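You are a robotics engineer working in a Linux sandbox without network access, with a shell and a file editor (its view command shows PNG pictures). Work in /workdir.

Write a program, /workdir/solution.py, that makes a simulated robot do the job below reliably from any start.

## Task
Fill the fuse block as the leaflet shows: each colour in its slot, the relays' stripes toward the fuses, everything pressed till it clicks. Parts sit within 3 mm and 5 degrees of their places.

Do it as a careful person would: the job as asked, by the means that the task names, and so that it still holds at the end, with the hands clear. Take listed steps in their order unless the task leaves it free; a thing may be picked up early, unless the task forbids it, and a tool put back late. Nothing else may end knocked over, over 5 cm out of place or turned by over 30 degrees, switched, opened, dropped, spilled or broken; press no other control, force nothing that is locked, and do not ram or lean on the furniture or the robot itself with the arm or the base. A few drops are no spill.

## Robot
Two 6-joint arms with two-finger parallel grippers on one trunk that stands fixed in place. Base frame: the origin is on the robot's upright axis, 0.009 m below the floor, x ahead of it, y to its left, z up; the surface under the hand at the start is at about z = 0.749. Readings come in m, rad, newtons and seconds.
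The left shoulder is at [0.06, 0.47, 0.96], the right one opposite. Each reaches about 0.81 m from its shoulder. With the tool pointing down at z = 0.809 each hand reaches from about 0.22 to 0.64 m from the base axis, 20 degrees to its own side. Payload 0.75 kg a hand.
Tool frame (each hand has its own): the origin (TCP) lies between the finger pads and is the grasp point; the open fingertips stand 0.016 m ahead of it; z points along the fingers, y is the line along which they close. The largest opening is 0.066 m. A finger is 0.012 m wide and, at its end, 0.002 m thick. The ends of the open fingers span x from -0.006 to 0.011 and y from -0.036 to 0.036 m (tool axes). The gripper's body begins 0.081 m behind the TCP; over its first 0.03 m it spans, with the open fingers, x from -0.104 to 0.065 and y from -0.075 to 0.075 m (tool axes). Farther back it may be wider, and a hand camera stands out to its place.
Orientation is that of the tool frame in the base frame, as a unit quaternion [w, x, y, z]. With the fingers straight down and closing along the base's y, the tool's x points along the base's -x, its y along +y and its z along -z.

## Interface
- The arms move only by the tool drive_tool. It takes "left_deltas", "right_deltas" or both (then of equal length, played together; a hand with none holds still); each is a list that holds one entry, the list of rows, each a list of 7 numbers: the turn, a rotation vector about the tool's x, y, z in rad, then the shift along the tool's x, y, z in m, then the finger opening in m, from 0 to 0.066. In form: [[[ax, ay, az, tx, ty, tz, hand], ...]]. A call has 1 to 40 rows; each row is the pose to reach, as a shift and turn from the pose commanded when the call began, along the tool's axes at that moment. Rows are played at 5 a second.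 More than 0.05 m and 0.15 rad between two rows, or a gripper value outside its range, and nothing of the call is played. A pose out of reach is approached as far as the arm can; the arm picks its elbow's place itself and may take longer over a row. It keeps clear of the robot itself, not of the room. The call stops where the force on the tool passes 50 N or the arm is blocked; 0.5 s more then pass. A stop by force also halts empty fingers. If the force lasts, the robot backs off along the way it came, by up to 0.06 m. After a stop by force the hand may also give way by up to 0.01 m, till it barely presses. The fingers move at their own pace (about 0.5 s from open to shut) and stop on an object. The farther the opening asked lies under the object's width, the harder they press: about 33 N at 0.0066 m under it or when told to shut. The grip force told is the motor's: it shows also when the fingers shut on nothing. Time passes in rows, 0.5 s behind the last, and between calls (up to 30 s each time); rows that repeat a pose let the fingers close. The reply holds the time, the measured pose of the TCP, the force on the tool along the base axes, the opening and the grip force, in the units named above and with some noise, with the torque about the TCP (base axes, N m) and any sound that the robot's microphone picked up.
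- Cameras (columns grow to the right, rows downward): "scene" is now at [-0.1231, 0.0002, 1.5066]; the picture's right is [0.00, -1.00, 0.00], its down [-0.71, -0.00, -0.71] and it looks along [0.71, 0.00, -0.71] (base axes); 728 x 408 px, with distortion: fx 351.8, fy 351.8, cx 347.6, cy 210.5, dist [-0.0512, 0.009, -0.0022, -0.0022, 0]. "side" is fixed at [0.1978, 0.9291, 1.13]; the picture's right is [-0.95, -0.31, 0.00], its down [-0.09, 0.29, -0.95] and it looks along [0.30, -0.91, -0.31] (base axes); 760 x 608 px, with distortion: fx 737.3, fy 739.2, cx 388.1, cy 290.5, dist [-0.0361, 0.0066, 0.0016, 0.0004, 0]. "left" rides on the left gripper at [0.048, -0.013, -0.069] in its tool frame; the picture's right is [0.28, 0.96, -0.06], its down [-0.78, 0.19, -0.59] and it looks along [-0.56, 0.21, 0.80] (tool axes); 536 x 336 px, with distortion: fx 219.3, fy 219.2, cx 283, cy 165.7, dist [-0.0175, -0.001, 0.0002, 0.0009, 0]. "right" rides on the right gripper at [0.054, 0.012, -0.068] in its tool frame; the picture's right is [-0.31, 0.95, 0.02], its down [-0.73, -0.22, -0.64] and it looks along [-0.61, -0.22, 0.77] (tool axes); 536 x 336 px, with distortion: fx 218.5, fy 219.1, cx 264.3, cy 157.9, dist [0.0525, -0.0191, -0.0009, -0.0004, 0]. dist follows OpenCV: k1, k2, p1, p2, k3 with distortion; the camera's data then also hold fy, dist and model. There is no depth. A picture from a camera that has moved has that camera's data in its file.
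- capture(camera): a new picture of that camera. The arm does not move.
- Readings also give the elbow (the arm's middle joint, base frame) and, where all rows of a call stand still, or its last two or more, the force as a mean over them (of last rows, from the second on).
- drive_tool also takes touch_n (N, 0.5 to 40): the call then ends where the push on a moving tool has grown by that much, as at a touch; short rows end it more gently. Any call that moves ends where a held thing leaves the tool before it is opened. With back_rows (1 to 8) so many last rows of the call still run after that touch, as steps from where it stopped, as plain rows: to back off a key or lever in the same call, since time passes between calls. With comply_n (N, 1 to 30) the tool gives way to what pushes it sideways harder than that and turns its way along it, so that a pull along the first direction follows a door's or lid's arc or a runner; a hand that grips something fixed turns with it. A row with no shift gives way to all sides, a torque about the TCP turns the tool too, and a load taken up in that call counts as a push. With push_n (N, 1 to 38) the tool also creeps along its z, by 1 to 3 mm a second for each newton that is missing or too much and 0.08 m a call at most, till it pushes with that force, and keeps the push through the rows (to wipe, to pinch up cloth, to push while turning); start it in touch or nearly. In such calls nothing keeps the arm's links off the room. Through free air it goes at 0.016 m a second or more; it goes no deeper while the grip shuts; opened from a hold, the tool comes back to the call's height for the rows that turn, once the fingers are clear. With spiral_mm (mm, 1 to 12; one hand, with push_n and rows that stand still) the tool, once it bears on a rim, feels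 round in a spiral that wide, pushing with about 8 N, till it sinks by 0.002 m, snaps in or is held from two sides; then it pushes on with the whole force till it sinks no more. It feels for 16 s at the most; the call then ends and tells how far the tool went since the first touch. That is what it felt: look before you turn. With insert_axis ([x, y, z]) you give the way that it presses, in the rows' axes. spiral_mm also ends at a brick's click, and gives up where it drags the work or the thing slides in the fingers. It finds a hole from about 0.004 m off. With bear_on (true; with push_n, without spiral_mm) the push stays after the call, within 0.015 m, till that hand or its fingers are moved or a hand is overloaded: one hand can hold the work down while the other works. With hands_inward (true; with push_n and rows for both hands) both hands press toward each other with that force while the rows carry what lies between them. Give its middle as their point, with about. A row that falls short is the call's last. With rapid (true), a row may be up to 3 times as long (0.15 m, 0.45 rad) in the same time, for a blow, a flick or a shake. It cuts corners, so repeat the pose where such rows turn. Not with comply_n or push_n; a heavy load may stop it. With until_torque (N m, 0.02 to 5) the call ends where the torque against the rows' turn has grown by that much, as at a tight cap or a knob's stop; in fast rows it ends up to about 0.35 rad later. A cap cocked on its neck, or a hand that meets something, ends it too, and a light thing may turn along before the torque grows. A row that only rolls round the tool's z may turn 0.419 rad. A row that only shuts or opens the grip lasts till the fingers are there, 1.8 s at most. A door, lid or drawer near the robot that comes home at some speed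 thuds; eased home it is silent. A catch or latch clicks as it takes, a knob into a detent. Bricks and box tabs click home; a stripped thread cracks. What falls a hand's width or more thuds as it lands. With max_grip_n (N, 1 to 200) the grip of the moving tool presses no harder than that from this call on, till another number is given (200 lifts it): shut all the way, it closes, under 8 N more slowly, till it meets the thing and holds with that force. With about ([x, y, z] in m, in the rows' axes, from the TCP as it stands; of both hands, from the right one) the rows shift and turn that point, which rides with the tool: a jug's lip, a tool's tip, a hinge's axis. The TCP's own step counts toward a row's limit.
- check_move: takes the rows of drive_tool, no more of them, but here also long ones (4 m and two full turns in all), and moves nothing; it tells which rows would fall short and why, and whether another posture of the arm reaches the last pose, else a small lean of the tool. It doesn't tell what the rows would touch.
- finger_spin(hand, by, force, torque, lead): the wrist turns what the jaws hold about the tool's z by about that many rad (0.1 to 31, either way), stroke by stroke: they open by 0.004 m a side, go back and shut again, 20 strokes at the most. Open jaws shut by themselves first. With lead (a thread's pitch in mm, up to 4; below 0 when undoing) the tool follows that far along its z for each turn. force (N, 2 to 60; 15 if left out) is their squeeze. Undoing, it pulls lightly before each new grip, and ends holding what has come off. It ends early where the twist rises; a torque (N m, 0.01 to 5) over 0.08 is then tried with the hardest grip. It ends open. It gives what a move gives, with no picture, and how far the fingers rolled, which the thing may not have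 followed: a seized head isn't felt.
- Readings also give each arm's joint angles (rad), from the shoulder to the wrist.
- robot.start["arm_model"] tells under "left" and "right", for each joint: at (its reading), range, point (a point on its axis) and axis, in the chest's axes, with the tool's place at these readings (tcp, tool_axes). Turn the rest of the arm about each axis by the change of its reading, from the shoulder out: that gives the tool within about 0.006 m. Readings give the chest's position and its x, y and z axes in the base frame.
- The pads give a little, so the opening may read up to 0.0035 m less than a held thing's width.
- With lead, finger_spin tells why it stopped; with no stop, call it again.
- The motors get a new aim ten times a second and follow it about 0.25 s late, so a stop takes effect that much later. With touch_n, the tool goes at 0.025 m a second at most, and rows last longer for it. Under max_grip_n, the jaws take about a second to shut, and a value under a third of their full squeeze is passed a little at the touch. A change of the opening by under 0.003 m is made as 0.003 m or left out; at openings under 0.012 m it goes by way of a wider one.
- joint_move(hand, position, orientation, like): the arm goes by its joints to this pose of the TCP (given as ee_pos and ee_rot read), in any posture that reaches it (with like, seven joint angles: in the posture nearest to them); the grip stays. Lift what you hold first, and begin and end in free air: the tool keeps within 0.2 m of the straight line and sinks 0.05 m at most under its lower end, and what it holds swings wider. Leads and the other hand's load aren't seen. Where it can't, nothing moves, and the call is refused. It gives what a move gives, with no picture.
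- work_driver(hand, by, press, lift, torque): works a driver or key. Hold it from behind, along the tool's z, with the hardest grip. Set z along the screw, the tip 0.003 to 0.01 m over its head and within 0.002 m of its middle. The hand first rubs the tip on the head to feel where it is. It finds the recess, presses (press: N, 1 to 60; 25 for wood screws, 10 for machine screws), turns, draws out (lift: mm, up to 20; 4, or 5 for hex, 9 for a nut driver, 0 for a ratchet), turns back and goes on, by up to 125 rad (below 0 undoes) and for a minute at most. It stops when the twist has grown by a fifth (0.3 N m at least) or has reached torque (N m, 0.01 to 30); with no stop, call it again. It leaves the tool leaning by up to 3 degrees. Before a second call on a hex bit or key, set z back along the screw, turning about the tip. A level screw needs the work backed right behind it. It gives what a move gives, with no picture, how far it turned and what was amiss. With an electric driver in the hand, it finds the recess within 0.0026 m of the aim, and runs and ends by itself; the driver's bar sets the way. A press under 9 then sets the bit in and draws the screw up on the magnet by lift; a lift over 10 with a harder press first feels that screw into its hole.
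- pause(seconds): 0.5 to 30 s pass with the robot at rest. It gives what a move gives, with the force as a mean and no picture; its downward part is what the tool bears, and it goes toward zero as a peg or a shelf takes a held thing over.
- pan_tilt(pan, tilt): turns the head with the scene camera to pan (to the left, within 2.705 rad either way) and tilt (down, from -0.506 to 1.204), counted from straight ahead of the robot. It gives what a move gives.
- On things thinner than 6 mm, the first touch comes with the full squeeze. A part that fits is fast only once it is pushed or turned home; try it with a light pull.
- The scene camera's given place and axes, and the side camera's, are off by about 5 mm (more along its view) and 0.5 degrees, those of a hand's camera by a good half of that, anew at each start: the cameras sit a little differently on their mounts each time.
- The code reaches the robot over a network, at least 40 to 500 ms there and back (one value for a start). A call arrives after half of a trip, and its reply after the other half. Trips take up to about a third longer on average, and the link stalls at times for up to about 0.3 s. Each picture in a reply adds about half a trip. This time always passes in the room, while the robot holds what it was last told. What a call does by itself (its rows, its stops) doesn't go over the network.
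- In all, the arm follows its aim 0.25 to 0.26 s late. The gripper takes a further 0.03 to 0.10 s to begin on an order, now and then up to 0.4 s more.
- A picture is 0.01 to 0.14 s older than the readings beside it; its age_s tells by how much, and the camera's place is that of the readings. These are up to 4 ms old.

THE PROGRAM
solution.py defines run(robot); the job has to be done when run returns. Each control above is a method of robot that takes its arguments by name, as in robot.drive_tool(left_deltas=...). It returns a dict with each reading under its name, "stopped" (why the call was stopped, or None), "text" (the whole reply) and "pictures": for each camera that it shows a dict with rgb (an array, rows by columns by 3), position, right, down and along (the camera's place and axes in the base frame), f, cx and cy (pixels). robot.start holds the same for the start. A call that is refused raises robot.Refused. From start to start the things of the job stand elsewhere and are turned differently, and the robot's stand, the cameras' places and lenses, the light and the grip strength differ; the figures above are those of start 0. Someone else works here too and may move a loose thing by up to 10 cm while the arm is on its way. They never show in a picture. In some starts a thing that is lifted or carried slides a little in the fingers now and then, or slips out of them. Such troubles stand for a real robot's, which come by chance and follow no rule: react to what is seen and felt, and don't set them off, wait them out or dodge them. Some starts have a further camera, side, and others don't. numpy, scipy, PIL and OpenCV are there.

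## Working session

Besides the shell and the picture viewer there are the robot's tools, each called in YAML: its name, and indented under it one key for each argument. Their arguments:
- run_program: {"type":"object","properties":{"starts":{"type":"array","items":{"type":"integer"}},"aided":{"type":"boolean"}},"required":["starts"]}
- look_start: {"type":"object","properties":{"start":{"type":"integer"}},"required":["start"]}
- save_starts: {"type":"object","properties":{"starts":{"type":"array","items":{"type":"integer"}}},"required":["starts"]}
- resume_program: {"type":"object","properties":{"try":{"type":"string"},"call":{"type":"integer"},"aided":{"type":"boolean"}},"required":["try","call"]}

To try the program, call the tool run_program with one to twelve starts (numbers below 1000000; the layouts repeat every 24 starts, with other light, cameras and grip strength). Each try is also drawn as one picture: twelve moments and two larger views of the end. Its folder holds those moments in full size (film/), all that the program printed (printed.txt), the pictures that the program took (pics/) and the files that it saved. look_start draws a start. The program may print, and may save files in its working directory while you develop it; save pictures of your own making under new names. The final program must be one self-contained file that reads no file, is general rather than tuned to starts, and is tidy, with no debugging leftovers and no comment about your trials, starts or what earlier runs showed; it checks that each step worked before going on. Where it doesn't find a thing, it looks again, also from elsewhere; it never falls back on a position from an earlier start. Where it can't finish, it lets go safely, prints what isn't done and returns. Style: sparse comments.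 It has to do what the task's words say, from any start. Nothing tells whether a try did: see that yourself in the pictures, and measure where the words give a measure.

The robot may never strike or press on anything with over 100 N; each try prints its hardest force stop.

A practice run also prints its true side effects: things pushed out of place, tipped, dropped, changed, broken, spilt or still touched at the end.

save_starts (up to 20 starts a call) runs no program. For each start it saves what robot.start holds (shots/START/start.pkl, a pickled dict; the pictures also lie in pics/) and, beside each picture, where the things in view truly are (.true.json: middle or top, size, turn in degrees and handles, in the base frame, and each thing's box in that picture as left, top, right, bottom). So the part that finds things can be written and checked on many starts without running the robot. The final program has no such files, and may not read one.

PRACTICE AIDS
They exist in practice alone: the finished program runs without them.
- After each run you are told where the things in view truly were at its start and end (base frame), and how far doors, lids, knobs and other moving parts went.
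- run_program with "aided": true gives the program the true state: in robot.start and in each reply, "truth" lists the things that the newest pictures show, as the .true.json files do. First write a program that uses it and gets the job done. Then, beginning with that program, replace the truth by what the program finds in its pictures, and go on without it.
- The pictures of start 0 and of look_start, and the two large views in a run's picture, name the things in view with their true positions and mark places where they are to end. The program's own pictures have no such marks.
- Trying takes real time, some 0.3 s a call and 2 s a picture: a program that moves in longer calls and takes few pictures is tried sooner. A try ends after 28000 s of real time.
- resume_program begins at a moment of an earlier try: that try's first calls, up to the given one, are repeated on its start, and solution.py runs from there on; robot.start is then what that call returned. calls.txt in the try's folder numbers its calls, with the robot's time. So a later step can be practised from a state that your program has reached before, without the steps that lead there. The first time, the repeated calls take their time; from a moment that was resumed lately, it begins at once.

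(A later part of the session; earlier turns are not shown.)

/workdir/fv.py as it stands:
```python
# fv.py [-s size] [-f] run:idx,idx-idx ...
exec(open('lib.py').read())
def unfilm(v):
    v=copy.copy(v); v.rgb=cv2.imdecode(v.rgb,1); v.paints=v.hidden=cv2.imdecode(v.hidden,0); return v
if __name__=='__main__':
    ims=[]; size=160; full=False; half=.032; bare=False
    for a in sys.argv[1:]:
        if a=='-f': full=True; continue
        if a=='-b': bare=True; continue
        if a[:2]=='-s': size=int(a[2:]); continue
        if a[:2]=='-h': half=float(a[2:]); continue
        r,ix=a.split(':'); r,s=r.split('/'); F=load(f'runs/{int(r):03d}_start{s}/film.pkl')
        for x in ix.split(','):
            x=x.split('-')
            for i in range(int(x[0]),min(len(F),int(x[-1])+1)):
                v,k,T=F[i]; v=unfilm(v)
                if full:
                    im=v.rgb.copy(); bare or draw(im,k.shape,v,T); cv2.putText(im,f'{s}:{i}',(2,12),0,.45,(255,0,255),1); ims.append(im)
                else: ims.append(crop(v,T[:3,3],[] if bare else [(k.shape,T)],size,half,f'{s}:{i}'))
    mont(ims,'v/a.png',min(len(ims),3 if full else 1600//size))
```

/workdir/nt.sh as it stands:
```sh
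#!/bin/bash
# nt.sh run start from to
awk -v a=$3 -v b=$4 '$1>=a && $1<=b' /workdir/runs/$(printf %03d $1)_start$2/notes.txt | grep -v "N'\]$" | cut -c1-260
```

```bash
cd /workdir && sed -n 1,62p src/80_job.py; cat src/20_arm.py
```

```text
# ---------------------------------------------------------------- the job

STEPS, SEARCHES, PATIENCE = 10, 2, 5 * 3600
SWEEP = np.array([(0.58, 0.17), (0.44, 0.17), (0.32, 0.08), (0.3, 0.28), (0.32, 0.46), (0.45, 0.33), (0.48, 0.47),
                  (0.57, 0.33), (0.66, 0.46), (0.69, 0.3), (0.64, 0.06)])


class Job:
    def __init__(self, robot):
        self.rig, self.deadline = Rig(robot), time.time() + PATIENCE
        self.order, self.colours, self.clicked = list(range(len(SEATS))), None, set()
        self.searches, self.moves = collections.Counter(), collections.Counter()
        self.idle = 0  # steps since a part was last picked up

    def set_up(self):
        rig, views = self.rig, []
        rig.forget()
        rig.locate_block()
        for arm in rig.arms:
            rig.calibrate(arm)
            views += self.sweep(arm, SWEEP * [1, -arm.side])
        overview = rig.overview()
        rig.see_block(overview)
        for view in views:
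            view.T = rig.camera(view)
        rig.fit_leaflet(views + [overview])
        rig.trays = find_trays(rig, overview, views)
        self.colours = read_leaflet(rig)
        note("colours", self.colours)
        self.add_parts(views + [overview], collections.Counter(SOCKETS))
        far = [norm(place - rig.nearest_arm(place).shoulder) for place in apply(rig.block(), SEATS)]
        # The leaflet's steps go row by row; within a row, the awkward seats come first.
        self.order.sort(key=lambda seat: (-SEATS[seat, 1], SOCKETS[seat] is not CAN, SOCKETS[seat] is CAP, -far[seat]))

    def open_seats(self):
        return [seat for seat in self.order if seat not in self.rig.seated]

    def suits(self, part, seat):
        return part.kind is SOCKETS[seat] and part.colour == self.colours[seat]

    def sweep(self, arm, spots, slant=0.0):
        rig, views = self.rig, []
        for spot in spots:
            side = UP + slant * rot_z(np.random.uniform(0, 2 * np.pi))[0]
            view = rig.look_at(arm, np.r_[spot, rig.table + 0.055], 0.2 - 0.05 * slant, side)
            if view:
                rig.see_block(view)
                views.append(view)
        return views

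    def add_parts(self, views, wanted, colours=range(EDGY + 1), centre=0, radius=np.inf):
        """Looks in these views for so many more parts of each kind."""
        rig = self.rig
        for view in views:
            if view.paints is None:
                find_paints(rig, view)
        spots = [(0, WHITE, point) for shape, T in rig.trays if shape is TRAYS[1] for point in apply(T, POCKETS)]
        spots += spot_paints(rig, views)
        if len(wanted) == 1:
            spots += [(0, WHITE, point) for point in pale_places(rig)]


# ---------------------------------------------------------------- the arms

UPPER_ARM, FOREARM, HAND = np.hypot(0.3, 0.05955), 0.3, 0.1997
ELBOW_BEND = np.arctan2(0.05955, 0.3)
TOOL_AXES = np.array([[0, 0, 1.], [0, 1, 0], [-1, 0, 0]])
JOINTS = [0, 1, 3, 4, 5, 6]
TICK = 2 * np.pi / 4096
OPEN, REACH = 0.066, 0.815
# Spread of an arm's unknown errors: joint zeros, camera mount, base, elbow axis, wrist axis.
ARM_SPREAD = np.r_[[0.014] * 3, [0.04] * 3, [0.003] * 3, [0.005] * 3,
                   [0.0025] * 3, [0.003] * 2, [0.002] * 4]
STIFFNESS = np.array([150, 215, 236, 65, 70, 30])
PAD_MIDDLE = np.array([0, 0, 0.011])
SAG = np.array([0, 2.0, 2.0, 8, 7, 0]) * 1e-3
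STICK = np.array([5, 4.9, 5.5, 4.5, 3.8, 5.5]) * 1e-3
STICK_PER_LOAD = np.array([0, 0.9, 0.9, 0, 0, 0]) * 1e-3
# A finger's sections: z, least and most x, inner and outer y.
FINGER = np.array([(16, -5, 6, 0, 1), (-23, -17, 19, 3, 21), (-45, -26, 27, 4, 28), (-81, -24, 24, 5, 28)]) * MM


def finger_points(depths, across=2):
    sections = np.array([np.interp(depths, FINGER[::-1, 0], column) for column in FINGER[::-1].T]).T
    return np.concatenate([grid(np.linspace(a, b, across), (c, d), [z]) for z, a, b, c, d in sections])


FINGER_BALLS = np.r_[np.insert(finger_points(np.arange(16, -9, -4) * MM, 3), 3, 0, 1),
                     np.insert(finger_points(np.array([-15, -23, -33, -45, -60]) * MM, 4), 3, 0.002, 1)]
HAND_BALLS = np.r_[grid((-17, 8), np.linspace(-66, 66, 9), [-91], [15]), grid([-101], (-18, 0, 18), [-97], [5]),
                   grid([-109], (-18, 18), [-117], [5]), grid((-85, -50, -12), [0], [-118], [25]),
                   [(30, 0, -88, 12), (0, 0, -160, 40)]] * MM + [0, 0, 0, 0.004]


class Trouble(Exception):
    """A step did not work."""


class Arm:
    """Kinematics and motion; makes up for the joints' sag and friction."""

    def __init__(self, robot, name):
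        self.robot, self.name = robot, name
        self.side = -1 if name == "left" else 1
        model = robot.start["arm_model"][name]
        self.shoulder = np.array(model["point"][1]) + robot.start["chest position"]
        self.low, self.high = np.array(model["range"])[JOINTS].T
        self.error = np.zeros(len(ARM_SPREAD))
        self.way, self.trim = np.zeros(6), np.zeros(6)
        self.grip, self.parked, self.hold = OPEN, False, None
        self.clicked, self.popped_at = False, None
        self.read(robot.start)
        self.aim, self.in_step = self.q, False
        self.mount = inv(self.nominal(self.q)) @ View(robot.start["pictures"][name]).given

    def chain(self, q, error=np.zeros(len(ARM_SPREAD))):
        """The joints' points and axes, and the tool's pose."""
        s, o, q = self.side, self.shoulder + error[12:15], np.moveaxis(q + error[:6], -1, 0)
        base = rot([*error[15:17], 0]) @ rot_z(s * q[0])
        elbow = o + (base @ rot_y(q[1] + ELBOW_BEND))[..., 2] * UPPER_ARM * (1 + error[19])
        fore = base @ rot_y(q[1] + q[2] - np.pi / 2) @ rot_z(error[17])
        wrist = elbow + fore[..., 0] * FOREARM * (1 + error[20])
        rolled = fore @ rot_x(s * q[3]) @ rot_z(error[18])
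        hand = rolled @ rot_y(q[4]) @ rot_x(s * q[5])
        axes = s * UP, base[..., 1], base[..., 1], s * fore[..., 0], rolled[..., 1], s * hand[..., 0]
        return (o, o, elbow, wrist, wrist, wrist), axes, pose(hand @ TOOL_AXES, wrist + hand[..., 0] * HAND)

    def nominal(self, q):
        return self.chain(q)[2]

    def tool(self, q=None, error=None):
        return self.chain(self.q if q is None else q, self.error if error is None else error)[2]

    def eye(self, error=None):
        """The camera's pose in the tool frame."""
        return self.mount @ nudge((self.error if error is None else error)[6:12])

    def rates(self, q, point=None):
        """Speed of a point on the tool, and the tool's spin, for each joint."""
        points, axes, tool = map(np.array, self.chain(q))
        return np.r_[np.cross(axes, (tool[:3, 3] if point is None else point) - points).T, axes.T]

    def load(self, q):
        """Gravity's torque on the joints."""
        p, axes, tool = map(np.array, self.chain(q))
        torque = np.zeros(6)
        for mass, centre, n in ((1.156, p[1] + 0.68 * (p[2] - p[1]), 2), (1.42, p[2] + 0.6 * (p[3] - p[2]), 3),
                                (0.8, p[3] + 0.095 * tool[:3, 2] - 0.019 * tool[:3, 0], 6)):
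            lever = centre - p[:n]
            torque[:n] += 9.81 * mass * (lever[:, 0] * axes[:n, 1] - lever[:, 1] * axes[:n, 0])
        return torque

    def joints(self, T):
        """The joint readings that go with a reading of the tool's pose."""
        w = T[..., :3, 3] - T[..., :3, 2] * HAND - self.shoulder
        a, b = UPPER_ARM, FOREARM
        d = np.clip(norm(w), 0.05, a + b - 1e-6)
        q1 = np.arctan2(norm(w[..., :2]), w[..., 2]) - np.arccos((a * a + d * d - b * b) / (2 * a * d)) - ELBOW_BEND
        q2 = np.pi - np.arccos((a * a + b * b - d * d) / (2 * a * b)) + ELBOW_BEND
        M = rot_y(np.pi / 2 - q1 - q2) @ rot_z(-heading(w)) @ T[..., :3, :3] @ TOOL_AXES.T
        return np.stack([self.side * heading(w), q1, q2, self.side * np.arctan2(M[..., 1, 0], -M[..., 2, 0]),
                         np.arccos(np.clip(M[..., 0, 0], -1, 1)), self.side * np.arctan2(M[..., 0, 1], M[..., 0, 2])], -1)

    def slack(self, q):
        """How far a posture is from the joints' ends, a straight elbow and a straight wrist (rad)."""
        ends = np.minimum(q - self.low, self.high - q).min(-1)
        return np.minimum(ends, np.minimum((q[..., 2] - ELBOW_BEND - 0.1) / 4, (q[..., 4] - 0.1) / 2))

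    def solve(self, T, rounds=2):
        """The joint readings at which the tool truly is at T; they have no slack if it can't get there."""
        aim = shifted(T, -self.error[12:15])
        for _ in range(rounds):
            aim = aim @ inv(self.tool(self.joints(aim) - self.error[:6])) @ T
        return self.joints(aim) - self.error[:6]

    def lean_to_reach(self, T):
        """Poses turned about the pads just so far that the wrist comes within reach, and by how much."""
        point = apply(T, PAD_MIDDLE)
        back, home = T[:, :3, 3] - T[:, :3, 2] * HAND - point, self.shoulder + self.error[12:15] - point
        axis, angle = unit(np.cross(back, home)), np.zeros(len(T))
        for _ in range(5):
            wrist = back * np.cos(angle)[:, None] + np.cross(axis, back) * np.sin(angle)[:, None]
            bend = np.clip(np.arccos(unit(wrist - home)[:, 2]) - ELBOW_BEND - self.high[1] - self.error[1] + 0.025, 0.14, 1)
            reach = UPPER_ARM * np.cos(bend) + np.sqrt(FOREARM ** 2 - (UPPER_ARM * np.sin(bend)) ** 2)
            allowed = (norm(back) ** 2 + norm(home) ** 2 - reach ** 2) / (2 * norm(back) * norm(home))
            angle = np.maximum(0, np.arccos((unit(back) * unit(home)).sum(1)) - np.arccos(np.clip(allowed, -1, 1)))
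        R = Rotation.from_rotvec(axis * angle[:, None]).as_matrix() @ T[:, :3, :3]
        return pose(R, point - R @ PAD_MIDDLE), angle

    def strength(self, q):
        """How hard it can push down before the shoulder's command meets the joint's end (N)."""
        return np.maximum(self.high[1] - q[..., 1], 0) * STIFFNESS[1] / norm((self.nominal(q)[..., :3, 3] - self.shoulder)[..., :2])

    def body(self, q, opening, held=()):
        """Balls that make up the hand, what it holds and the forearm: centres and radii."""
        points, _, tool = self.chain(q, self.error)
        lens = [[*apply(self.eye(), [0, 0, -0.008]), 0.02]]
        balls = np.r_[FINGER_BALLS, FINGER_BALLS * [1, -1, 1, 1], HAND_BALLS, lens, np.pad(np.reshape(held, (-1, 3)), ((0, 0), (0, 1)))]
        sides = np.pad(np.repeat([0.5, -0.5], len(FINGER_BALLS)), (0, len(balls) - 2 * len(FINGER_BALLS)))
        hand = apply(tool, balls[:, :3]) + np.multiply.outer(opening, sides)[..., None] * tool[..., None, :3, 1]
        fore = points[3][..., None, :] + (points[2] - points[3])[..., None, :] * np.linspace(0, 0.75, 6)[:, None]
        return np.concatenate([hand, fore], -2), np.r_[balls[:, 3], [0.04] * 6]

    def read(self, reply):
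        n = self.name
        q = np.array(reply[n + "_joint angles"])[JOINTS]
        J = self.rates(q)[:3]
        miss = reply[n + "_ee_pos"] - self.nominal(q)[:3, 3]
        self.q = q + J.T @ np.linalg.solve(J @ J.T + 0.05 * np.eye(3), miss)
        self.width = reply[n + "_gripper_width"]
        self.listen(reply)

    def listen(self, reply):
        """Notes a latch that takes, and where the hand is when one lets go."""
        self.clicked |= bool(re.search(r"heard:.*(snap|click)", reply["text"]))
        if re.search(r"heard:.*pop", reply["text"]):
            self.popped_at = self.body(self.q, self.width)

    def command(self, q, way=0):
        """What to ask of the motors so that joints moving this way come to rest at q."""
        load = self.load(q)
        return q + self.trim - SAG * load + way * (STICK + STICK_PER_LOAD * abs(load))

    def restart(self, q):
        """A joint move, after which the commanded posture is known exactly."""
        q = np.clip(self.command(q), self.low + 0.002, self.high - 0.002)
        T = self.nominal(q)
        x, y, z, w = Rotation.from_matrix(T[:3, :3]).as_quat().tolist()
        try:
            self.read(self.robot.joint_move(hand=self.name, position=T[:3, 3].tolist(), orientation=[w, x, y, z],
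                                            like=np.insert(q, 2, 0).tolist()))
        except self.robot.Refused:
            return
        self.aim, self.way, self.in_step = q, np.zeros(6), True

    def send(self, aims, **options):
        """Plays commanded postures; returns the reply."""
        aims = np.clip(aims, self.low + 0.002, self.high - 0.002)
        for i in range(0, len(aims), 40):
            start = self.nominal(self.aim)
            poses = [self.nominal(q) for q in aims[i:i + 40]]
            steps = np.array([gap(a, b) for a, b in zip([start] + poses, poses)])
            if norm(steps[:, :3]).max() > 0.048 or norm(steps[:, 3:]).max() > 0.14:
                options["rapid"] = True
            rows = [np.roll(gap(start, T), 3).tolist() + [float(self.grip)] for T in poses]
            self.reply = self.robot.drive_tool(**{self.name + "_deltas": [rows]}, **options)
            self.read(self.reply)
            self.aim = aims[i:i + 40][-1]
            self.in_step &= "out of reach" not in self.reply["text"]
            if self.reply["stopped"] or "now the measured" in self.reply["text"]:
                for arm in (self, self.partner):
                    arm.aim, arm.in_step = arm.q, False
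                break
        return self.reply

    def follow(self, path, push=0.0, **options):
        """Plays postures to be reached, with a downward push on top (N)."""
        aims, q = [], self.q
        for target in path:
            moved = abs(target - q) > 0.55 * TICK
            self.way = np.where(moved, np.sign(target - q), self.way * 0.6)
            q = np.where(moved, target, q)
            aims.append(self.command(target, self.way) - min(push, self.strength(target)) * self.rates(target)[2] / STIFFNESS)
        return self.send(aims, **options)

    def posture(self, T):
        """The joint readings for a pose, leaning it into reach."""
        q = self.solve(self.lean_to_reach(T.reshape(-1, 4, 4))[0].reshape(T.shape))
        if self.slack(q).min() < 0:
            raise Trouble("out of reach")
        return q

    def line(self, T, step=0.012, **options):
        """Moves the tool straight to T."""
        start = self.tool()
        x = gap(start, T)
        n = int(np.ceil(max(norm(x[:3]), norm(x[3:]) * 0.15) / step * 1.5)) + 1
        path = self.posture(np.array([start @ nudge(x * np.sin(np.pi / 2 * (i + 1) / n)) for i in range(n)]))
        if abs(path[-1] - self.q).max() > 2:
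            raise Trouble("the wrist would have to flip")
        return self.follow(path, **options)

    def settle(self, T, tolerance, tries, step=0.012, leeway=0.002):
        """Moves to T and takes out what the joints fall short by; the height may stay off by the leeway."""
        T = self.tool(self.posture(T))
        for _ in range(tries):
            self.line(T, step)
            miss = T[:3, 3] - self.tool()[:3, 3]
            note("    settle", mm(miss))
            miss[2] *= abs(miss[2]) > leeway
            if norm(miss) < tolerance:
                break
            T = shifted(self.tool(), miss * [1, 1, 0.7])
            self.trim = self.trim + 0.3 * np.linalg.pinv(self.rates(self.q)[:3], 0.05) @ np.clip(miss, -0.003, 0.003)

    def bear_down(self, force):
        """Pushes down unless something has clicked; True if the arm could push harder."""
        if self.clicked or self.follow([self.q] * 2, force)["stopped"]:
            return False
        note("  press", force, mm(self.hold.height() if self.hold else self.tool()[2, 3]), self.reply[self.name + "_contact_force"], round(self.strength(self.q)), self.clicked)
        return force <= self.strength(self.q) + 5

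    def rise(self, by):
        self.line(shifted(self.tool(), UP * by))

    def withdraw(self):
        """Lifts the open fingers off a part in stages; one that catches on it is eased aside."""
        goal = self.tool()[2, 3] + 0.036
        for _ in range(7):
            T = shifted(self.tool(), UP * 0.023)
            force = self.line(T)[self.name + "_contact_force"]
            note("    withdraw", mm(self.tool()[:3, 3] - T[:3, 3]), force, mm(self.width - self.grip))
            if self.tool()[2, 3] > goal:
                return
            if self.tool()[2, 3] < T[2, 3] - 0.01:
                note("  CAUGHT")
                self.line(self.tool() @ pose(p=[0, 0.003 * np.sign(force @ T[:3, 1]), 0]))

    def relax(self):
        """Takes the push off."""
        self.way = np.zeros(6)
        self.follow([self.q])

    def swing(self, postures, pace=1.0):
        """Moves by the joints through these postures."""
        knots, self.trim = np.array([self.q] + list(postures)), np.zeros(6)
        cost = [max(abs(b - a).max() / 0.3, norm(self.rates(a)[3:] @ (b - a)) / 0.3, norm(self.rates(b)[3:] @ (b - a)) / 0.3,
                    norm(self.rates(a)[:3] @ (b - a)) / 0.07, norm(self.rates(b)[:3] @ (b - a)) / 0.07, 1e-6) / pace
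                for a, b in zip(knots, knots[1:])]
        at = np.r_[0, np.cumsum(cost)]
        n = int(np.ceil(at[-1] + 2))
        speed = np.minimum(1, np.minimum(np.arange(1, n + 1) / 2, (np.arange(n, 0, -1) - 0.7) / 2.5))
        times = np.cumsum(speed) / speed.sum() * at[-1]
        reply = self.follow(np.array([np.interp(times, at, k) for k in knots.T]).T)
        if reply["stopped"]:
            raise Trouble(reply["stopped"])
        if not self.in_step or abs(self.q - knots[-1]).max() > 0.15:
            self.restart(knots[-1])

    def jaws(self, opening, **options):
        self.grip = opening
        return self.send([self.aim], **options)


def tool_turn(direction, tilt, camera_on_top=True):
    """Fingers leaning from straight down toward a direction."""
    flip = np.diag([1., -1, -1]) if camera_on_top else np.diag([-1., 1, -1])
    return rot_z(direction) @ rot_y(-tilt) @ flip
```

```bash
cd /workdir && ./nt.sh 51 1014 234 312 | grep -v settle; ls runs/051_start1014/pics | grep scene.png | head -40
```

```text
234 407.0 outline 0.6 [ 41.5 -52.9  -0.1   0.    0.  100.7]
234 407.0 tray 6469.24951171875 [0.79 0.71] [ 6.5  0.6 -1. ]
234 407.0 tray 6109.9990234375 [0.59 0.63] [ 4.4 -0.9  1.5]
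234 407.0 stock
234 407.0 ==== seat 1 relay white cpu 113 wall 532 rss 317
234 407.0  plan 0.7 0 white-relay(0.53,-0.29,t0,w0.77)
244 437.3  inspect right 5 white-relay(0.53,-0.29,t0,w0.77) -> white-can(0.51,-0.30,t0,w0.46) [-12.8 -15.9  -0.2] 0.03 0 f31 f32 f33 f34 f35
244 437.3 stock white-relay(0.51,-0.31,t0,w0.93) black-relay(0.52,-0.34,t0,w0.90)
244 437.3 ==== seat 1 relay white cpu 125 wall 565 rss 317
244 437.3  plan 2.9 0 white-relay(0.51,-0.31,t0,w0.93)
250 451.9  inspect right 3 white-relay(0.51,-0.31,t0,w0.93) -> white-relay(0.51,-0.31,t0,w0.84) [-0.7 -0.  -1.4] 0.31 0 f36 f37 f38
250 451.9  take 2.9 tilt 20 20 lean 0  [-8.  0.  7.] 27.6 40.6
252 455.9   hover 0.8 [ 0.  -0.4  0.2] f39
256 461.3   shut -0.9 [ 0.1 -0.2 -0.6 -0.5 -1.7  2. ]
258 463.4   held 0.82 [0.1 0.1 0.1] [0. 0. 0.] f40
260 466.5   held 0.7 [-0.   0.1 -0. ] [-0.   0.   0.1] f41
260 466.5   block 16 1.1 [ 1.1  1.4 -0.1 14.8]
262 468.7   held 0.76 [0.2 0.1 0.1] [ 0.   0.1 -0. ] f42
262 468.7   block 15 1.6 [ 0.7 -0.1 -0.   1.1]
269 490.2   height 23.7 [-7.5  4.1] False
269 490.2   FAILED
270 492.1 TROUBLE the part would not go in
274 499.7   down [ 0.2  0.9 -1.6]
275 500.6   release 12.0 [14.2 14.2 14.2 14.2 14.2 14.2 14.2 14.2 14.2]
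276 502.2     withdraw [1.4 2.7 3.8] [2.5, 5.1, -4.1] -0.0
277 503.7     withdraw [0.8 1.  2.7] [1.7, 1.3, -3.1] -0.0
277 503.7 ==== seat 1 relay white cpu 129 wall 638 rss 317
277 503.7  plan 0.4 0 white-relay(0.27,0.00,t0,w0.84)
283 512.6  inspect right 3 white-relay(0.27,0.00,t0,w0.84) -> white-relay(0.27,-0.00,t0,w0.95) [ 2.9 -3.9  0.7] 0.33 0 f43 f44 f45
283 512.6  take 0.4 tilt 38 38 lean 0  [ 0.  0. -1.] 27.6 40.6
285 520.2   hover 0.86 [-0.4 -0.3 -0.1] f46
290 526.8   shut -0.9 [ 0.3 -0.4 -0.4  0.2  4.2  5.1]
292 528.9   held 0.88 [-0.2  0.4 -0.1] [ 0. -0. -0.] f47
294 531.7   held 0.88 [-0.1  0.1 -0. ] [ 0.  0. -0.] f48
294 531.7   block 10 1.2 [-0.7 -0.5 -0.  -3.5]
296 534.0   held 0.87 [-0.   0.1  0. ] [ 0. -0.  0.] f49
296 534.0   block 9 1.4 [ 0.2 -0.2 -0.   0.4]
303 556.7   height 26.1 [-5.3  4.3] False
303 556.7   FAILED
304 558.3 TROUBLE the part would not go in
307 567.8   down [-0.5  0.9  0.5]
308 568.8   release 12.0 [12.5 12.5 12.5 12.5 12.5 12.5 12.5 12.5 12.5]
309 570.3     withdraw [-1.  -0.5  0.4] [2.7, 4.5, -5.5] 0.1
310 571.7     withdraw [-0.9 -0.7 -0.4] [2.1, 2.7, -3.7] 0.1
310 571.7 ==== seat 1 relay white cpu 136 wall 717 rss 317
310 571.7  plan 0.9 0 white-relay(0.27,0.00,t90,w0.95)
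000_scene.png
008_scene.png
098_scene.png
1013_scene.png
268_scene.png
698_scene.png
782_scene.png
928_scene.png
963_scene.png
```

```bash
cd /workdir && python3 fv.py -s420 -h.08 51/1014:20,21,22,23,25,26,27,41,42,48,49,55
```

```text
(no output)
```

View /workdir/v/a.png

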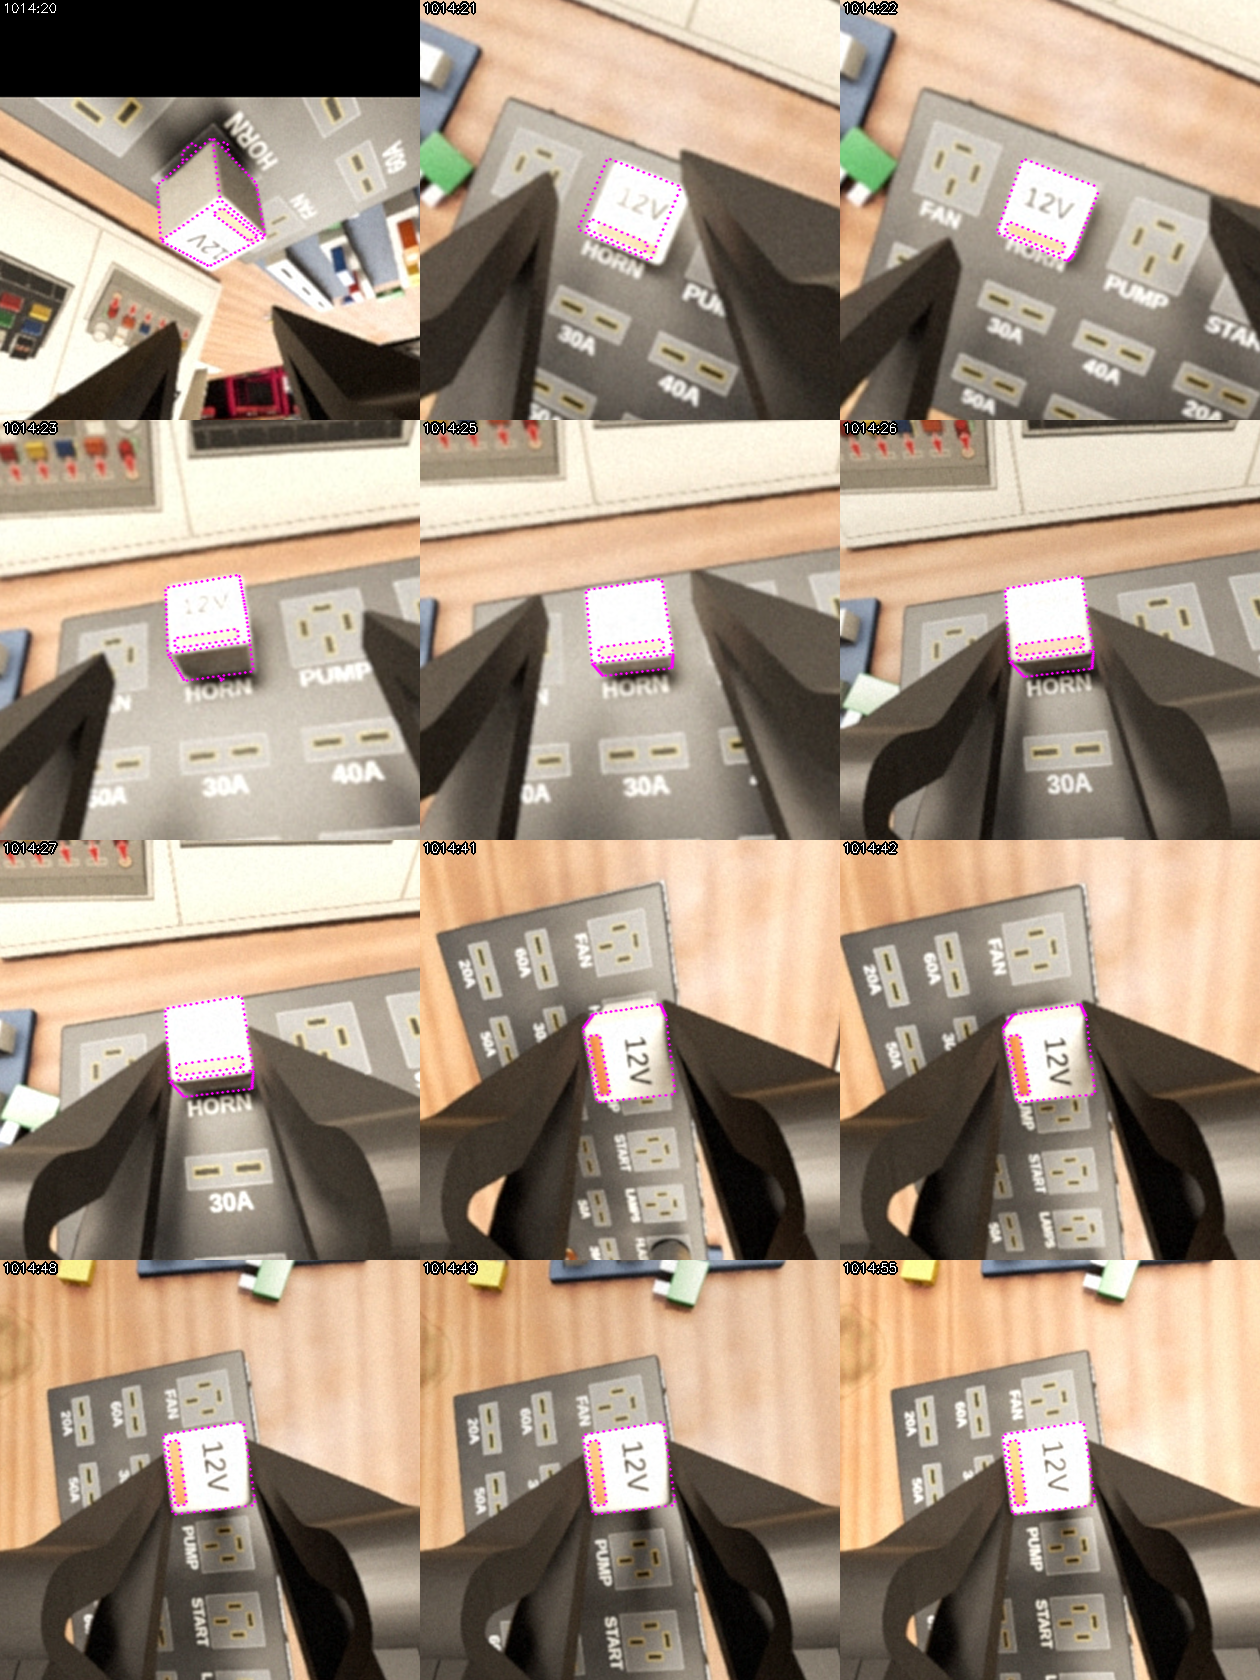

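```bash
cd /workdir && sed -n 203,214p runs/051_start1014/calls.txt | cut -c1-420; cat src/dbg.py; grep -h -A3 "SILENT" runs/0[34]*/notes.txt runs/05*/notes.txt | grep -E "SILENT|inspect" | cut -c1-200 | head -60
```

```text
203 362.9 s drive_tool
204 364.7 s drive_tool
205 365.7 s drive_tool
206 367.8 s drive_tool
207 367.9 s capture
208 369.3 s drive_tool
209 370.0 s joint_move
210 370.1 s capture
211 373.1 s drive_tool
212 376.1 s drive_tool
213 377.0 s joint_move
214 377.9 s drive_tool


import pickle, time, traceback
np.set_printoptions(precision=4, suppress=True, linewidth=170)
LOG = []
class Spy:
    def __init__(s, robot):
        s.r = robot; s.start = robot.start; s.Refused = robot.Refused; s.truth = robot.start.get('truth'); s.n = 0; s.last=dict(robot.start); SPY[0] = s
    def __getattr__(s, name):
        def f(**kw):
            r = getattr(s.r, name)(**kw); s.n += 1
            s.truth = r.get('truth', s.truth); s.last.update(r)
            odd = [l for l in r['text'].split('\n') if not l.startswith(('time_s', 'left_', 'right_', 'chest', 'head', 'taken', 'stops so far')) and 'joints allow' not in l]
            if odd: note('   #', name, odd)
            return r
        return f
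def near(robot, p):
    t = min(robot.truth, key=lambda t: norm(np.array(t['centre']) - p) + (t['name']=='fuse block'))
    return t
def mm(v): return (np.asarray(v) * 1e3).round(1)
NOTES = []
SPY = [None]
def note(*a):
    s = SPY[0]
    line = (f"{s.n} {s.last['time_s']} " if s else '') + ' '.join(str(x) for x in a)
    if s: open('notes.txt', 'a').write(line + '\n')
    else: print(line)
import io
class Pk(pickle.Pickler):
    def persistent_id(s, o):
        if isinstance(o, type) and globals().get(o.__name__) is o and o.__module__ == Pk.__module__: return 'g:' + o.__name__
        if type(o).__name__ in ('Spy', 'Fake'): return 'robot'
        if type(o).__name__ == 'Kind': return 'k:' + o.name
    def reducer_override(s, o):
        if isinstance(o, View): return object.__new__, (View,), {k: v for k, v in o.__dict__.items() if k not in ('lab', 'edges', 'tints', 'hsv')}
        return NotImplemented
class Un(pickle.Unpickler):
    def persistent_load(s, p): return SPY[0] if p == 'robot' else globals()[p[2:]] if p[0] == 'g' else globals()[p[2:].upper()]
import gzip
def save(o, path):
    with gzip.open(path, 'wb', 1) as f: Pk(f).dump(o)
def load(path): return Un(gzip.open(path, 'rb')).load()

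FILM = []; T0 = time.time()
def describe(p): return f"{COLOURS[p.colour]}-{p.kind.name}({p.T[0,3]:.2f},{p.T[1,3]:.2f},t{np.arccos(np.clip(p.T[2,2],-1,1))/DEG:.0f},w{p.worth:.2f})"
def draw(a,shape,v,T,f=lambda u:u,col=(255,0,255)):
    u,n,w=outline(shape,v,T)
    for p in f(u[w>.1]): cv2.circle(a,tuple(np.round(np.clip(p,-999,999)*8).astype(int).tolist()),6,col,-1,cv2.LINE_AA,3)
def crop(v,p,fits=(),size=160,half=.032,text=''):
    u=v.project(p); k=size/2/(v.f[0]*half/max(.02,v.depth(p)))
    a=cv2.warpAffine(v.rgb,np.c_[np.eye(2)*k,size/2-u*k],(size,size),flags=cv2.INTER_CUBIC)
    for sh,T in fits: draw(a,sh,v,T,lambda x:(x-u)*k+size/2)
    cv2.putText(a,text,(2,12),0,.42,(0,0,0),3);cv2.putText(a,text,(2,12),0,.42,(255,255,255),1); return a
def film(view, kind, T):
    v = copy.copy(view); v.paints = None; v.arm = v.arm and v.arm.name
    v.rgb = cv2.imencode('.jpg', v.rgb, [cv2.IMWRITE_JPEG_QUALITY, 96, cv2.IMWRITE_JPEG_SAMPLING_FACTOR, cv2.IMWRITE_JPEG_SAMPLING_FACTOR_444])[1]; v.hidden = cv2.imencode('.png', v.hidden)[1]
    FILM.append((v, kind, T)); return f'f{len(FILM)-1}'
CHECK = {}
def checkpoint(job, seat):
    note('==== seat', seat, SOCKETS[seat].name, COLOURS[job.colours[seat]], 'cpu', round(time.process_time()), 'wall', round(time.time() - T0), 'rss', __import__('resource').getrusage(0).ru_maxrss // 1024)
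    f = io.BytesIO(); Pk(f).dump(job); CHECK[SPY[0].n] = f.getvalue()
    if len(CHECK) > LIMIT or SPY[0].last['time_s'] - SPY[0].start['time_s'] > 2300: raise KeyboardInterrupt
real_run = run
def run(robot):
    robot = Spy(robot)
    try:
        if RESUME:
            job = Un(io.BytesIO(load(f'/workdir/runs/{RESUME[0]}/check.pkl')[RESUME[1]])).load(); robot.n = RESUME[1]
            for a in job.rig.arms: a.hold = a.popped_at = None; a.error = job.rig.state[job.rig.share[a]]
            job.rig.trays = [(TRAYS[len(s.solids) == 4], T) for s, T in job.rig.trays]
            job.rig.arms[1].partner, job.rig.arms[0].partner = job.rig.arms; job.moves = getattr(job, 'moves', collections.Counter()); job.deadline = time.time() + 1e5; job.idle = 0; job.clicked = getattr(job, 'clicked', set(job.rig.seated))
            job.work(); job.rig.use(None)
        else: real_run(robot)
    except KeyboardInterrupt: print('cut short')
    except Exception: print(traceback.format_exc())
    finally: save(FILM, 'film.pkl'); save(CHECK, 'check.pkl')
    print('steps', len(CHECK))
194 346.4   SILENT None
200 355.6  inspect right 3 white-relay(0.58,-0.01,t0,w0.89) -> white-relay(0.58,-0.01,t1,w0.72) [-1.9 -0.6 -1.5] 0.16 0 f22 f23 f24
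677 1249.9   SILENT None
683 1257.4  inspect right 3 white-relay(0.52,-0.05,t0,w0.83) -> white-relay(0.53,-0.05,t1,w0.73) [ 0.3 -0.4 -3.4] 0.16 0 f125 f126 f127
759 1422.5   SILENT None
765 1430.1  inspect right 3 white-relay(0.55,-0.08,t0,w0.80) -> white-relay(0.55,-0.08,t0,w0.86) [ 0.2  0.  -1.5] 0.28 0 f141 f142 f143
821 1501.0   SILENT None
827 1510.0  inspect right 3 white-relay(0.53,-0.08,t0,w0.86) -> white-relay(0.53,-0.08,t0,w0.87) [-0.2  0.1 -1.7] 0.28 0 f151 f152 f153
987 1863.9   SILENT None
994 1897.7  inspect left 3 green-fuse(0.57,0.34,t90,w0.90) -> green-fuse(0.57,0.34,t90,w0.92) [ 0.6 -0.5  1. ] 0.32 128 f176 f177 f178
```

```bash
cd /workdir && cat src/40_rig.py
```

```text
# ---------------------------------------------------------------- the robot in its room

LEAFLET = Shape([slab(210, 148.5, (-2, 0)), slab((73, 196), (-115, -57), (0.4, 0.5))], 0.012)
LEAFLET_PANEL = LEAFLET.solids[1].mean(0)
LEAFLET_SLOPE, LEAFLET_HEIGHT = 60 * DEG, 0.136
EASEL = Shape([slab(212, 152, (-12, 2)), slab(150, 150, (-120, 0))], 0.1)
PANELS = {(-135, 36): 1, (0, 36): 0.5, (135, 36): 0.5, (-135, -92): 0.5, (0, -84): 1, (135, -86): 1}
SUPPORT_GIVE, STANDING = 0.0025, [0.01, 0.01, 0.001, 1e-4, 1e-4, 0.1]
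TOOL_TURNS = np.concatenate([tool_turn(*(grid(np.arange(0, 360, 15), np.arange(0, 81, 10)) * DEG).T, on_top)
                             for on_top in (True, False)])


def unmoved(A, B):
    return norm(A[:2, 3] - B[:2, 3]) < 0.012 and abs(A[:3, 0] @ B[:3, 0]) > np.cos(4 * DEG)


class Rig:
    """The arms, the cameras and what stands around them, with one filter over all their errors."""

    def __init__(self, robot):
        self.robot = robot
        self.arms = [Arm(robot, "left"), Arm(robot, "right")]
        self.arms[1].partner, self.arms[0].partner = self.arms
        n = len(ARM_SPREAD)
        # The block's place and turn, then the errors of the scene camera and of each arm.
        self.state = np.zeros(10 + 2 * n)
        self.share = {arm: slice(10 + i * n, 10 + (i + 1) * n) for i, arm in enumerate(self.arms)}
        for arm in self.arms:
            arm.error = self.state[self.share[arm]]
        self.forget()

    def forget(self):
        self.state[:], self.state[2] = 0, 0.74 + BLOCK_HEIGHT
        self.doubt = np.diag(np.r_[0, 0, 0.015, 0, [0.005, 0.005, 0.01] + [0.01] * 3, ARM_SPREAD, ARM_SPREAD] ** 2)
        self.leaflet, self.trays, self.parts, self.seated = None, [], [], {}
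        self.greys = collections.defaultdict(list)

    @property
    def table(self):
        return self.state[2] - BLOCK_HEIGHT

    def block(self, state=None):
        state = self.state if state is None else state
        return pose(rot_z(state[3]), state[:3])

    def camera(self, view, state=None):
        state = self.state if state is None else state
        if view.arm is None:
            return view.given @ nudge(state[4:10])
        error = state[self.share[view.arm]]
        return view.arm.tool(view.q, error) @ view.arm.eye(error)

    def snap(self, arm=None):
        name = arm.name if arm else "scene"
        reply = self.robot.capture(camera=name)
        view = View(reply["pictures"][name])
        if arm:
            arm.listen(reply)
            arm.q = arm.joints(view.given @ inv(arm.mount))
        view.arm, view.q = arm, arm and arm.q
        view.T, view.grey = self.camera(view), np.median(self.greys[arm] or [view.grey], 0)
        if arm:
            for side, i in itertools.product((1, -1), range(len(FINGER) - 1)):
                view.cover(view.hidden, (finger_points(FINGER[i:i + 2, 0]) + [0, arm.width / 2, 0]) * [1, side, 1], arm.eye())
            view.hidden = cv2.dilate(view.hidden, np.ones((5, 5), np.uint8))
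        return view

    def learn(self, misses, noise, gate=np.inf):
        """A Kalman step on misses(state), which should be zero; False if they are too unlikely."""
        state = self.state.copy()
        for _ in range(2):
            r, H = jacobian(lambda x: misses(state + x), len(state))
            r = r + H @ (self.state - state)
            spread = H @ self.doubt @ H.T + noise
            gain = np.linalg.solve(spread, H @ self.doubt).T
            state = self.state - gain @ r
        self.surprise = r @ np.linalg.solve(spread, r)
        if self.surprise > gate:
            return False
        self.state[:] = state
        self.doubt -= gain @ H @ self.doubt
        self.doubt = (self.doubt + self.doubt.T) / 2
        return True

    def unsettle_block(self, by):
        self.doubt[[0, 1, 3], [0, 1, 3]] += np.array([by, by, 6 * by]) ** 2

    def see_block(self, view, held=(), guesses=()):
        """Measures the block's print in a view, where it is thought to be or at the guesses; returns the patches found."""
        seated = [apply(T, kind.shape.solids[0]) for kind, T in self.seated.values()]
        blocks, reaches = [self.block()] * 2 + list(guesses), [(5, 3)] + [(20, 5, 3) if view.arm else (4, 3)] * (1 + len(guesses))
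        bodies = [seated + [apply(inv(block), body) for body in held] for block in blocks]
        tracks = [track_block(view, inv(block) @ view.T, *rest) for block, *rest in zip(blocks, bodies, reaches)]
        (T, noise, count), block = max(zip(tracks, blocks), key=lambda track: track[0][2])
        self.unsettle_block(0.0002)
        if count:
            count *= self.learn_block(view, T, noise, block if count >= 7 and (len(guesses) or held) else None)
        elif not len(guesses):
            points, pixels, _ = match_print(view, inv(block) @ view.T, bodies[0], 5)
            if len(points) > 1:
                count = len(points) * self.learn(
                    lambda state: (view.project(apply(self.block(state), points), self.camera(view, state)) - pixels).ravel(),
                    0.4 * np.eye(pixels.size), 3 * pixels.size)
        view.T = self.camera(view)
        if count > (12 if view.arm else 6) and not self.seated and not held:
            pixels = view.project(apply(self.block(), BARE_TOP))
            self.greys[view.arm].append(np.median(sample(view.rgb, pixels)[view.shows(pixels)], 0))
        return count

    def learn_block(self, view, T, noise, elsewhere):
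        """Takes in a camera's pose in the block's frame; the block may have moved only if a new place is given."""
        def misses(state):
            return gap(self.block(state) @ T, self.camera(view, state))

        noise = noise + np.diag([0.0003] * 3 + [0.0015] * 3) ** 2
        if self.learn(misses, noise, 35):
            return True
        if elsewhere is None:
            return False
        before = self.state.copy(), self.doubt.copy()
        self.state[[0, 1, 3]] = *elsewhere[:2, 3], heading(elsewhere[:3, 0])
        self.unsettle_block(0.03)
        if self.learn(misses, noise, 60):
            return True
        self.state[:], self.doubt = before
        return False

    def scan_block(self, view):
        """Like see_block, for a block that may be some centimetres off, or the other way round while it is empty."""
        around = pose(HALF_TURNS[:1 if self.trays else 2, None], grid((-0.03, 0, 0.03), (-0.03, 0, 0.03), [0]))
        return self.see_block(view, guesses=self.block() @ around.reshape(-1, 4, 4))

    def search_block(self, view, centre, reach, turns):
        """Finds the block in an overview by its outline and its dull top."""
        tiles = grid(*[np.arange(-reach, reach + MM, 0.06)] * 2, turns)
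        poses = pose(rot_z(tiles[:, 2]), np.insert(tiles[:, :2] + centre, 2, self.state[2], 1))
        shifts = grid(np.arange(-30, 30, 5), np.arange(-30, 30, 5), [0]) * MM
        scores = np.concatenate([rate(BLOCK, [view], chunk, shifts) for chunk in np.array_split(poses, len(poses) // 50)])
        fits = []
        for T in shifted(poses, shifts[scores.argmax(1)])[np.argsort(-scores.max(1))[:30]]:
            T, share = refine(BLOCK, [view], T, STANDING)
            _, a, b = sample(view.lab, view.project(apply(T, grid(range(-135, 136, 10), range(-60, 61, 10), [0]) * MM))).T
            free = in_sight(apply(T, SEATS) * 2 - view.T[:3, 3], view.T[:3, 3], LEAFLET.boxes(self.leaflet)).mean()
            fits.append((share * free * ramp(np.mean(np.hypot(a, b) < 12), -0.5, 1) + 0.06 * unmoved(T, self.block()), T))
        share, T = max(fits, key=lambda fit: fit[0])
        note("outline", round(share, 2), mm(gap(self.block(), T)))
        if share > 0.3 and not unmoved(T, self.block()):
            self.state[[0, 1, 3]] = *T[:2, 3], heading(T[:3, 0])
            self.unsettle_block(0.02)
        return share > 0.3

    def search_leaflet(self, view):
        """Finds the leaflet by its six panels, then by its outline."""
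        points = grid(np.arange(-204, 205, 12), np.arange(-140, 141, 14), [0]) * MM
        pattern = -sum(shade * (abs(points[:, :2] / MM - centre) < [57, 29]).all(1) for centre, shade in PANELS.items())
        pattern = unit(pattern - pattern.mean())
        light = cv2.GaussianBlur(view.lab[..., 0], (0, 0), 2)
        tries = grid(np.arange(0.55, 0.95, 0.025), np.arange(-0.45, 0.46, 0.025), np.arange(-140, -39, 10) * DEG)
        for size in (1, 0.4, 0):
            poses = pose(rot_z(tries[:, 2]) @ rot_x(LEAFLET_SLOPE), np.insert(tries[:, :2], 2, self.table + LEAFLET_HEIGHT, 1))
            seen = np.concatenate([sample(light, view.project(apply(chunk, points))) for chunk in np.array_split(poses, 30)])
            score = unit(seen - seen.mean(1, keepdims=True)) @ pattern
            tries = tries[score.argmax()] + grid(*[range(-3, 4)] * 3) * [0.008, 0.008, 0.05] * size
        note("leaflet", score.max())
        if score.max() > 0.55:
            self.leaflet = refine(LEAFLET, [view], poses[score.argmax()], [0.02, 0.02, 0.004, 0.01, 0.02, 0.1])[0]
        return self.leaflet is not None

    def fit_standing(self, shape, T, views, turns):
        """Fits a big thing that stands on the table near T to the views that show most of it."""
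        points = apply(T, shape.points)
        views = sorted(views, key=lambda view: -np.mean(view.shows(view.project(points)) & (view.depth(points) > 0.03)))[:4]
        poses = pose(rot_z(turns * DEG) @ T[:3, :3], T[:3, 3])
        shifts = grid(np.arange(-30, 31, 3), np.arange(-30, 31, 3), [0]) * MM
        i, j = divmod(np.concatenate([rate(shape, views, U[None], shifts) for U in poses]).argmax(), len(shifts))
        return refine(shape, views, shifted(poses[i], shifts[j]), STANDING, boxes=BLOCK.boxes(self.block()))

    def fit_leaflet(self, views):
        T = pose(rot_z(heading(self.leaflet[:3, 0])) @ rot_x(LEAFLET_SLOPE), [*self.leaflet[:2, 3], self.table + LEAFLET_HEIGHT])
        self.leaflet = self.fit_standing(LEAFLET, T, views, np.arange(-8, 9))[0]

    def filled(self):
        """Boxes round the seated parts."""
        return [kind.body.boxes(self.block() @ T)[0] for kind, T in self.seated.values()]

    def fixtures(self, give=0.0):
        """Boxes round everything but the loose parts."""
        boxes = [(pose(p=[0, 0, 0.78]), np.array([0.2, 0.62, 0.06])), (pose(p=[1.04, 0, 0.9]), np.array([0.2, 1, 0.15]))]
        boxes += BLOCK.boxes(self.block()) + self.filled()
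        for shape, T in self.trays:
            boxes += shape.boxes(shifted(T, -UP * give))[:1] + shape.boxes(T)[1:]
        boxes.append((self.block() @ pose(p=SEATS[-1]), np.array([0.003, 0.003, STUD_HEIGHT])))
        if self.leaflet is not None:
            boxes += EASEL.boxes(self.leaflet)
        return boxes

    def obstacles(self, but=None):
        boxes = self.fixtures(SUPPORT_GIVE) + [box for part in self.parts if part is not but for box in part.kind.shape.boxes(part.T)]
        if but and but.kind is FUSE and but.share < 0.6:  # it shows only in part, so a tray may lie on it
            boxes += [(shifted(U, UP * 0.003), half + 0.007) for shape, T in self.trays for U, half in shape.boxes(T)
                      if abs(apply(inv(T), but.T[:3, 3])).max() > 0.085]
        return boxes

    def clearance(self, balls, boxes, floor=None, enough=0.03):
        """The least distance of each set of balls from the boxes and the table."""
        centres, radii = balls
        shape = centres.shape[:-2]
        centres = centres.reshape((-1,) + centres.shape[-2:]).astype(np.float32)
        room = np.minimum((centres[..., 2] - radii).min(-1) - (self.table if floor is None else floor), enough)
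        low, high = ([centres[..., i] + side * np.float32(radii + enough) for i in range(3)] for side in (-1, 1))
        for T, half in boxes:
            span = abs(T[:3, :3]) @ half
            near = np.ones(centres.shape[:2], bool)
            for i in range(3):
                near &= (low[i] < float(T[i, 3] + span[i])) & (high[i] > float(T[i, 3] - span[i]))
            row, ball = np.nonzero(near)
            out = abs((centres[row, ball] - T[:3, 3]) @ T[:3, :3]) - half
            np.minimum.at(room, row, norm(np.maximum(out, 0)) + np.minimum(out.max(-1), 0) - radii[ball])
        return room.reshape(shape)

    def go(self, arm, q):
        """Swings an arm to a posture, as high over things as it takes."""
        boxes, ways = self.obstacles(), []
        held = apply(arm.hold.T, arm.hold.kind.shape.corners) if arm.hold else ()
        lifts = np.array([(0, 0, 0), (0, -0.12, 0.03), (0, -0.25, 0.1), (0, -0.45, 0.22), (0, -0.75, 0.45), (0, -1.1, 0.7)])
        for a, b in sorted(itertools.product(np.pad(lifts, ((0, 0), (0, 3))), repeat=2), key=lambda ab: -ab[0][1] - ab[1][1]):
            knots = np.array([arm.q, arm.q + a, q + b, q])
            path = np.concatenate([np.linspace(u, v, n) for u, v, n in zip(knots, knots[1:], (6, 40, 6))])
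            balls = arm.body(path, max(arm.width, arm.grip), held)
            room = self.clearance(balls, boxes, self.table + 0.035)
            start, end = (room[i] + 0.15 * norm(balls[0] - balls[0][i]).max(-1) - 0.004 for i in (0, -1))
            ways.append(((room - np.minimum(0.025, np.minimum(start, end))).min(), knots))
            if ways[-1][0] >= 0:
                break
        if max(way[0] for way in ways) < -0.005:
            note("    tight way", mm(max(way[0] for way in ways)))
        arm.swing(max(ways, key=lambda way: way[0])[1][1:], 0.7 if arm.hold else 1)

    def use(self, arm):
        """Parks every arm but this one."""
        for other in self.arms:
            if other is not arm and not other.parked:
                self.go(other, np.array([-0.35, -0.35, 1.85, 0, 1.3, other.q[5]]))
            other.parked = other is not arm

    def viewpoints(self, arm, target, distance, raised=0.15):
        """Postures whose camera sees a point, a little above the picture's middle, and the directions it is seen from."""
        eye = arm.eye()
        T = pose(TOOL_TURNS, target - TOOL_TURNS @ apply(eye, unit(np.array([0, -raised, 1])) * distance))
        q, places = arm.solve(T), apply(T, eye[:3, 3])
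        good = (arm.slack(q) > 0.06) & in_sight(target + UP * 0.004, places, self.fixtures())
        good[good] = self.clearance(arm.body(q[good], OPEN), self.obstacles(), self.table + (0.01 if self.trays else 0.04)) > 0.012
        bent = good & (q[:, 2] > 0.65 + 3 * abs(arm.error[4]))  # a stretched arm's readings are the least true
        good = bent if bent.sum() >= 20 else good
        return q[good], unit(places[good] - target)

    def look(self, arm, q):
        self.use(arm)
        if not arm.hold:
            arm.grip = OPEN
        self.go(arm, q)
        return self.snap(arm)

    def look_at(self, arm, target, distance, side=UP):
        """A view of a point from about this side, or None."""
        q, sight = self.viewpoints(arm, target, distance, 0.4)
        return self.look(arm, q[np.argmin(norm(sight - unit(side)) + 0.15 * abs(q - arm.q).max(1))]) if len(q) else None

    def nearest_arm(self, point):
        return min(self.arms, key=lambda arm: norm(point - arm.shoulder))

    def overview(self, pan=0.0):
        self.use(None)
        self.robot.pan_tilt(pan=pan, tilt=0.9)
        self.robot.pause(seconds=0.5)
        return self.snap()

    def locate_block(self):
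        for pan in (0, 0.3, -0.3):
            view = self.overview(pan + np.random.uniform(-0.04, 0.04))
            if (self.search_leaflet(view) and self.search_block(view, AREA.mean(0), 0.24, np.arange(0, 180, 3) * DEG)
                    and self.see_block(view, guesses=self.block() @ pose(HALF_TURNS[1:]))):
                return
        raise Trouble("the block or the leaflet was not found")

    def calibrate(self, arm):
        """Learns an arm's errors from the block's print, seen in postures that differ widely."""
        done, good = [], 0
        for distance in (0.2, 0.17, 0.15, 0.17, 0.14, 0.19) * 2:
            q, sight = self.viewpoints(arm, self.state[:3] - [0, 0.04 * arm.side, 0], distance, 0.3)
            if len(q) and good < 6:
                variety = norm((q[:, None] - done)[..., 3:] * [1, 1.5, 0.35]).min(1) if done else sight[:, 2]
                done.append(q[np.argmax(variety - 0.15 * abs(q - arm.q).max(1) - 10 * np.maximum(0, 0.75 - sight[:, 2]))])
                view = self.look(arm, done[-1])
                count = good > 1 and self.see_block(view) or self.scan_block(view)
                good += count > 5
                note("calibrate", arm.name, count, round(self.surprise, 1))
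        if good < 3:
            raise Trouble(f"the {arm.name} hand's camera does not find the block")

    def relocate_block(self, arm):
        """Finds the block again, from above it and if need be from the head."""
        for distance in (0.2, 0.23, 0.18):
            view = self.look_at(arm, self.state[:3], distance)
            if view and self.scan_block(view):
                return
            self.search_block(self.overview(), self.state[:2], 0.12, self.state[3] + np.arange(-36, 37, 3) * DEG)
        raise Trouble("the block was lost from sight")
```

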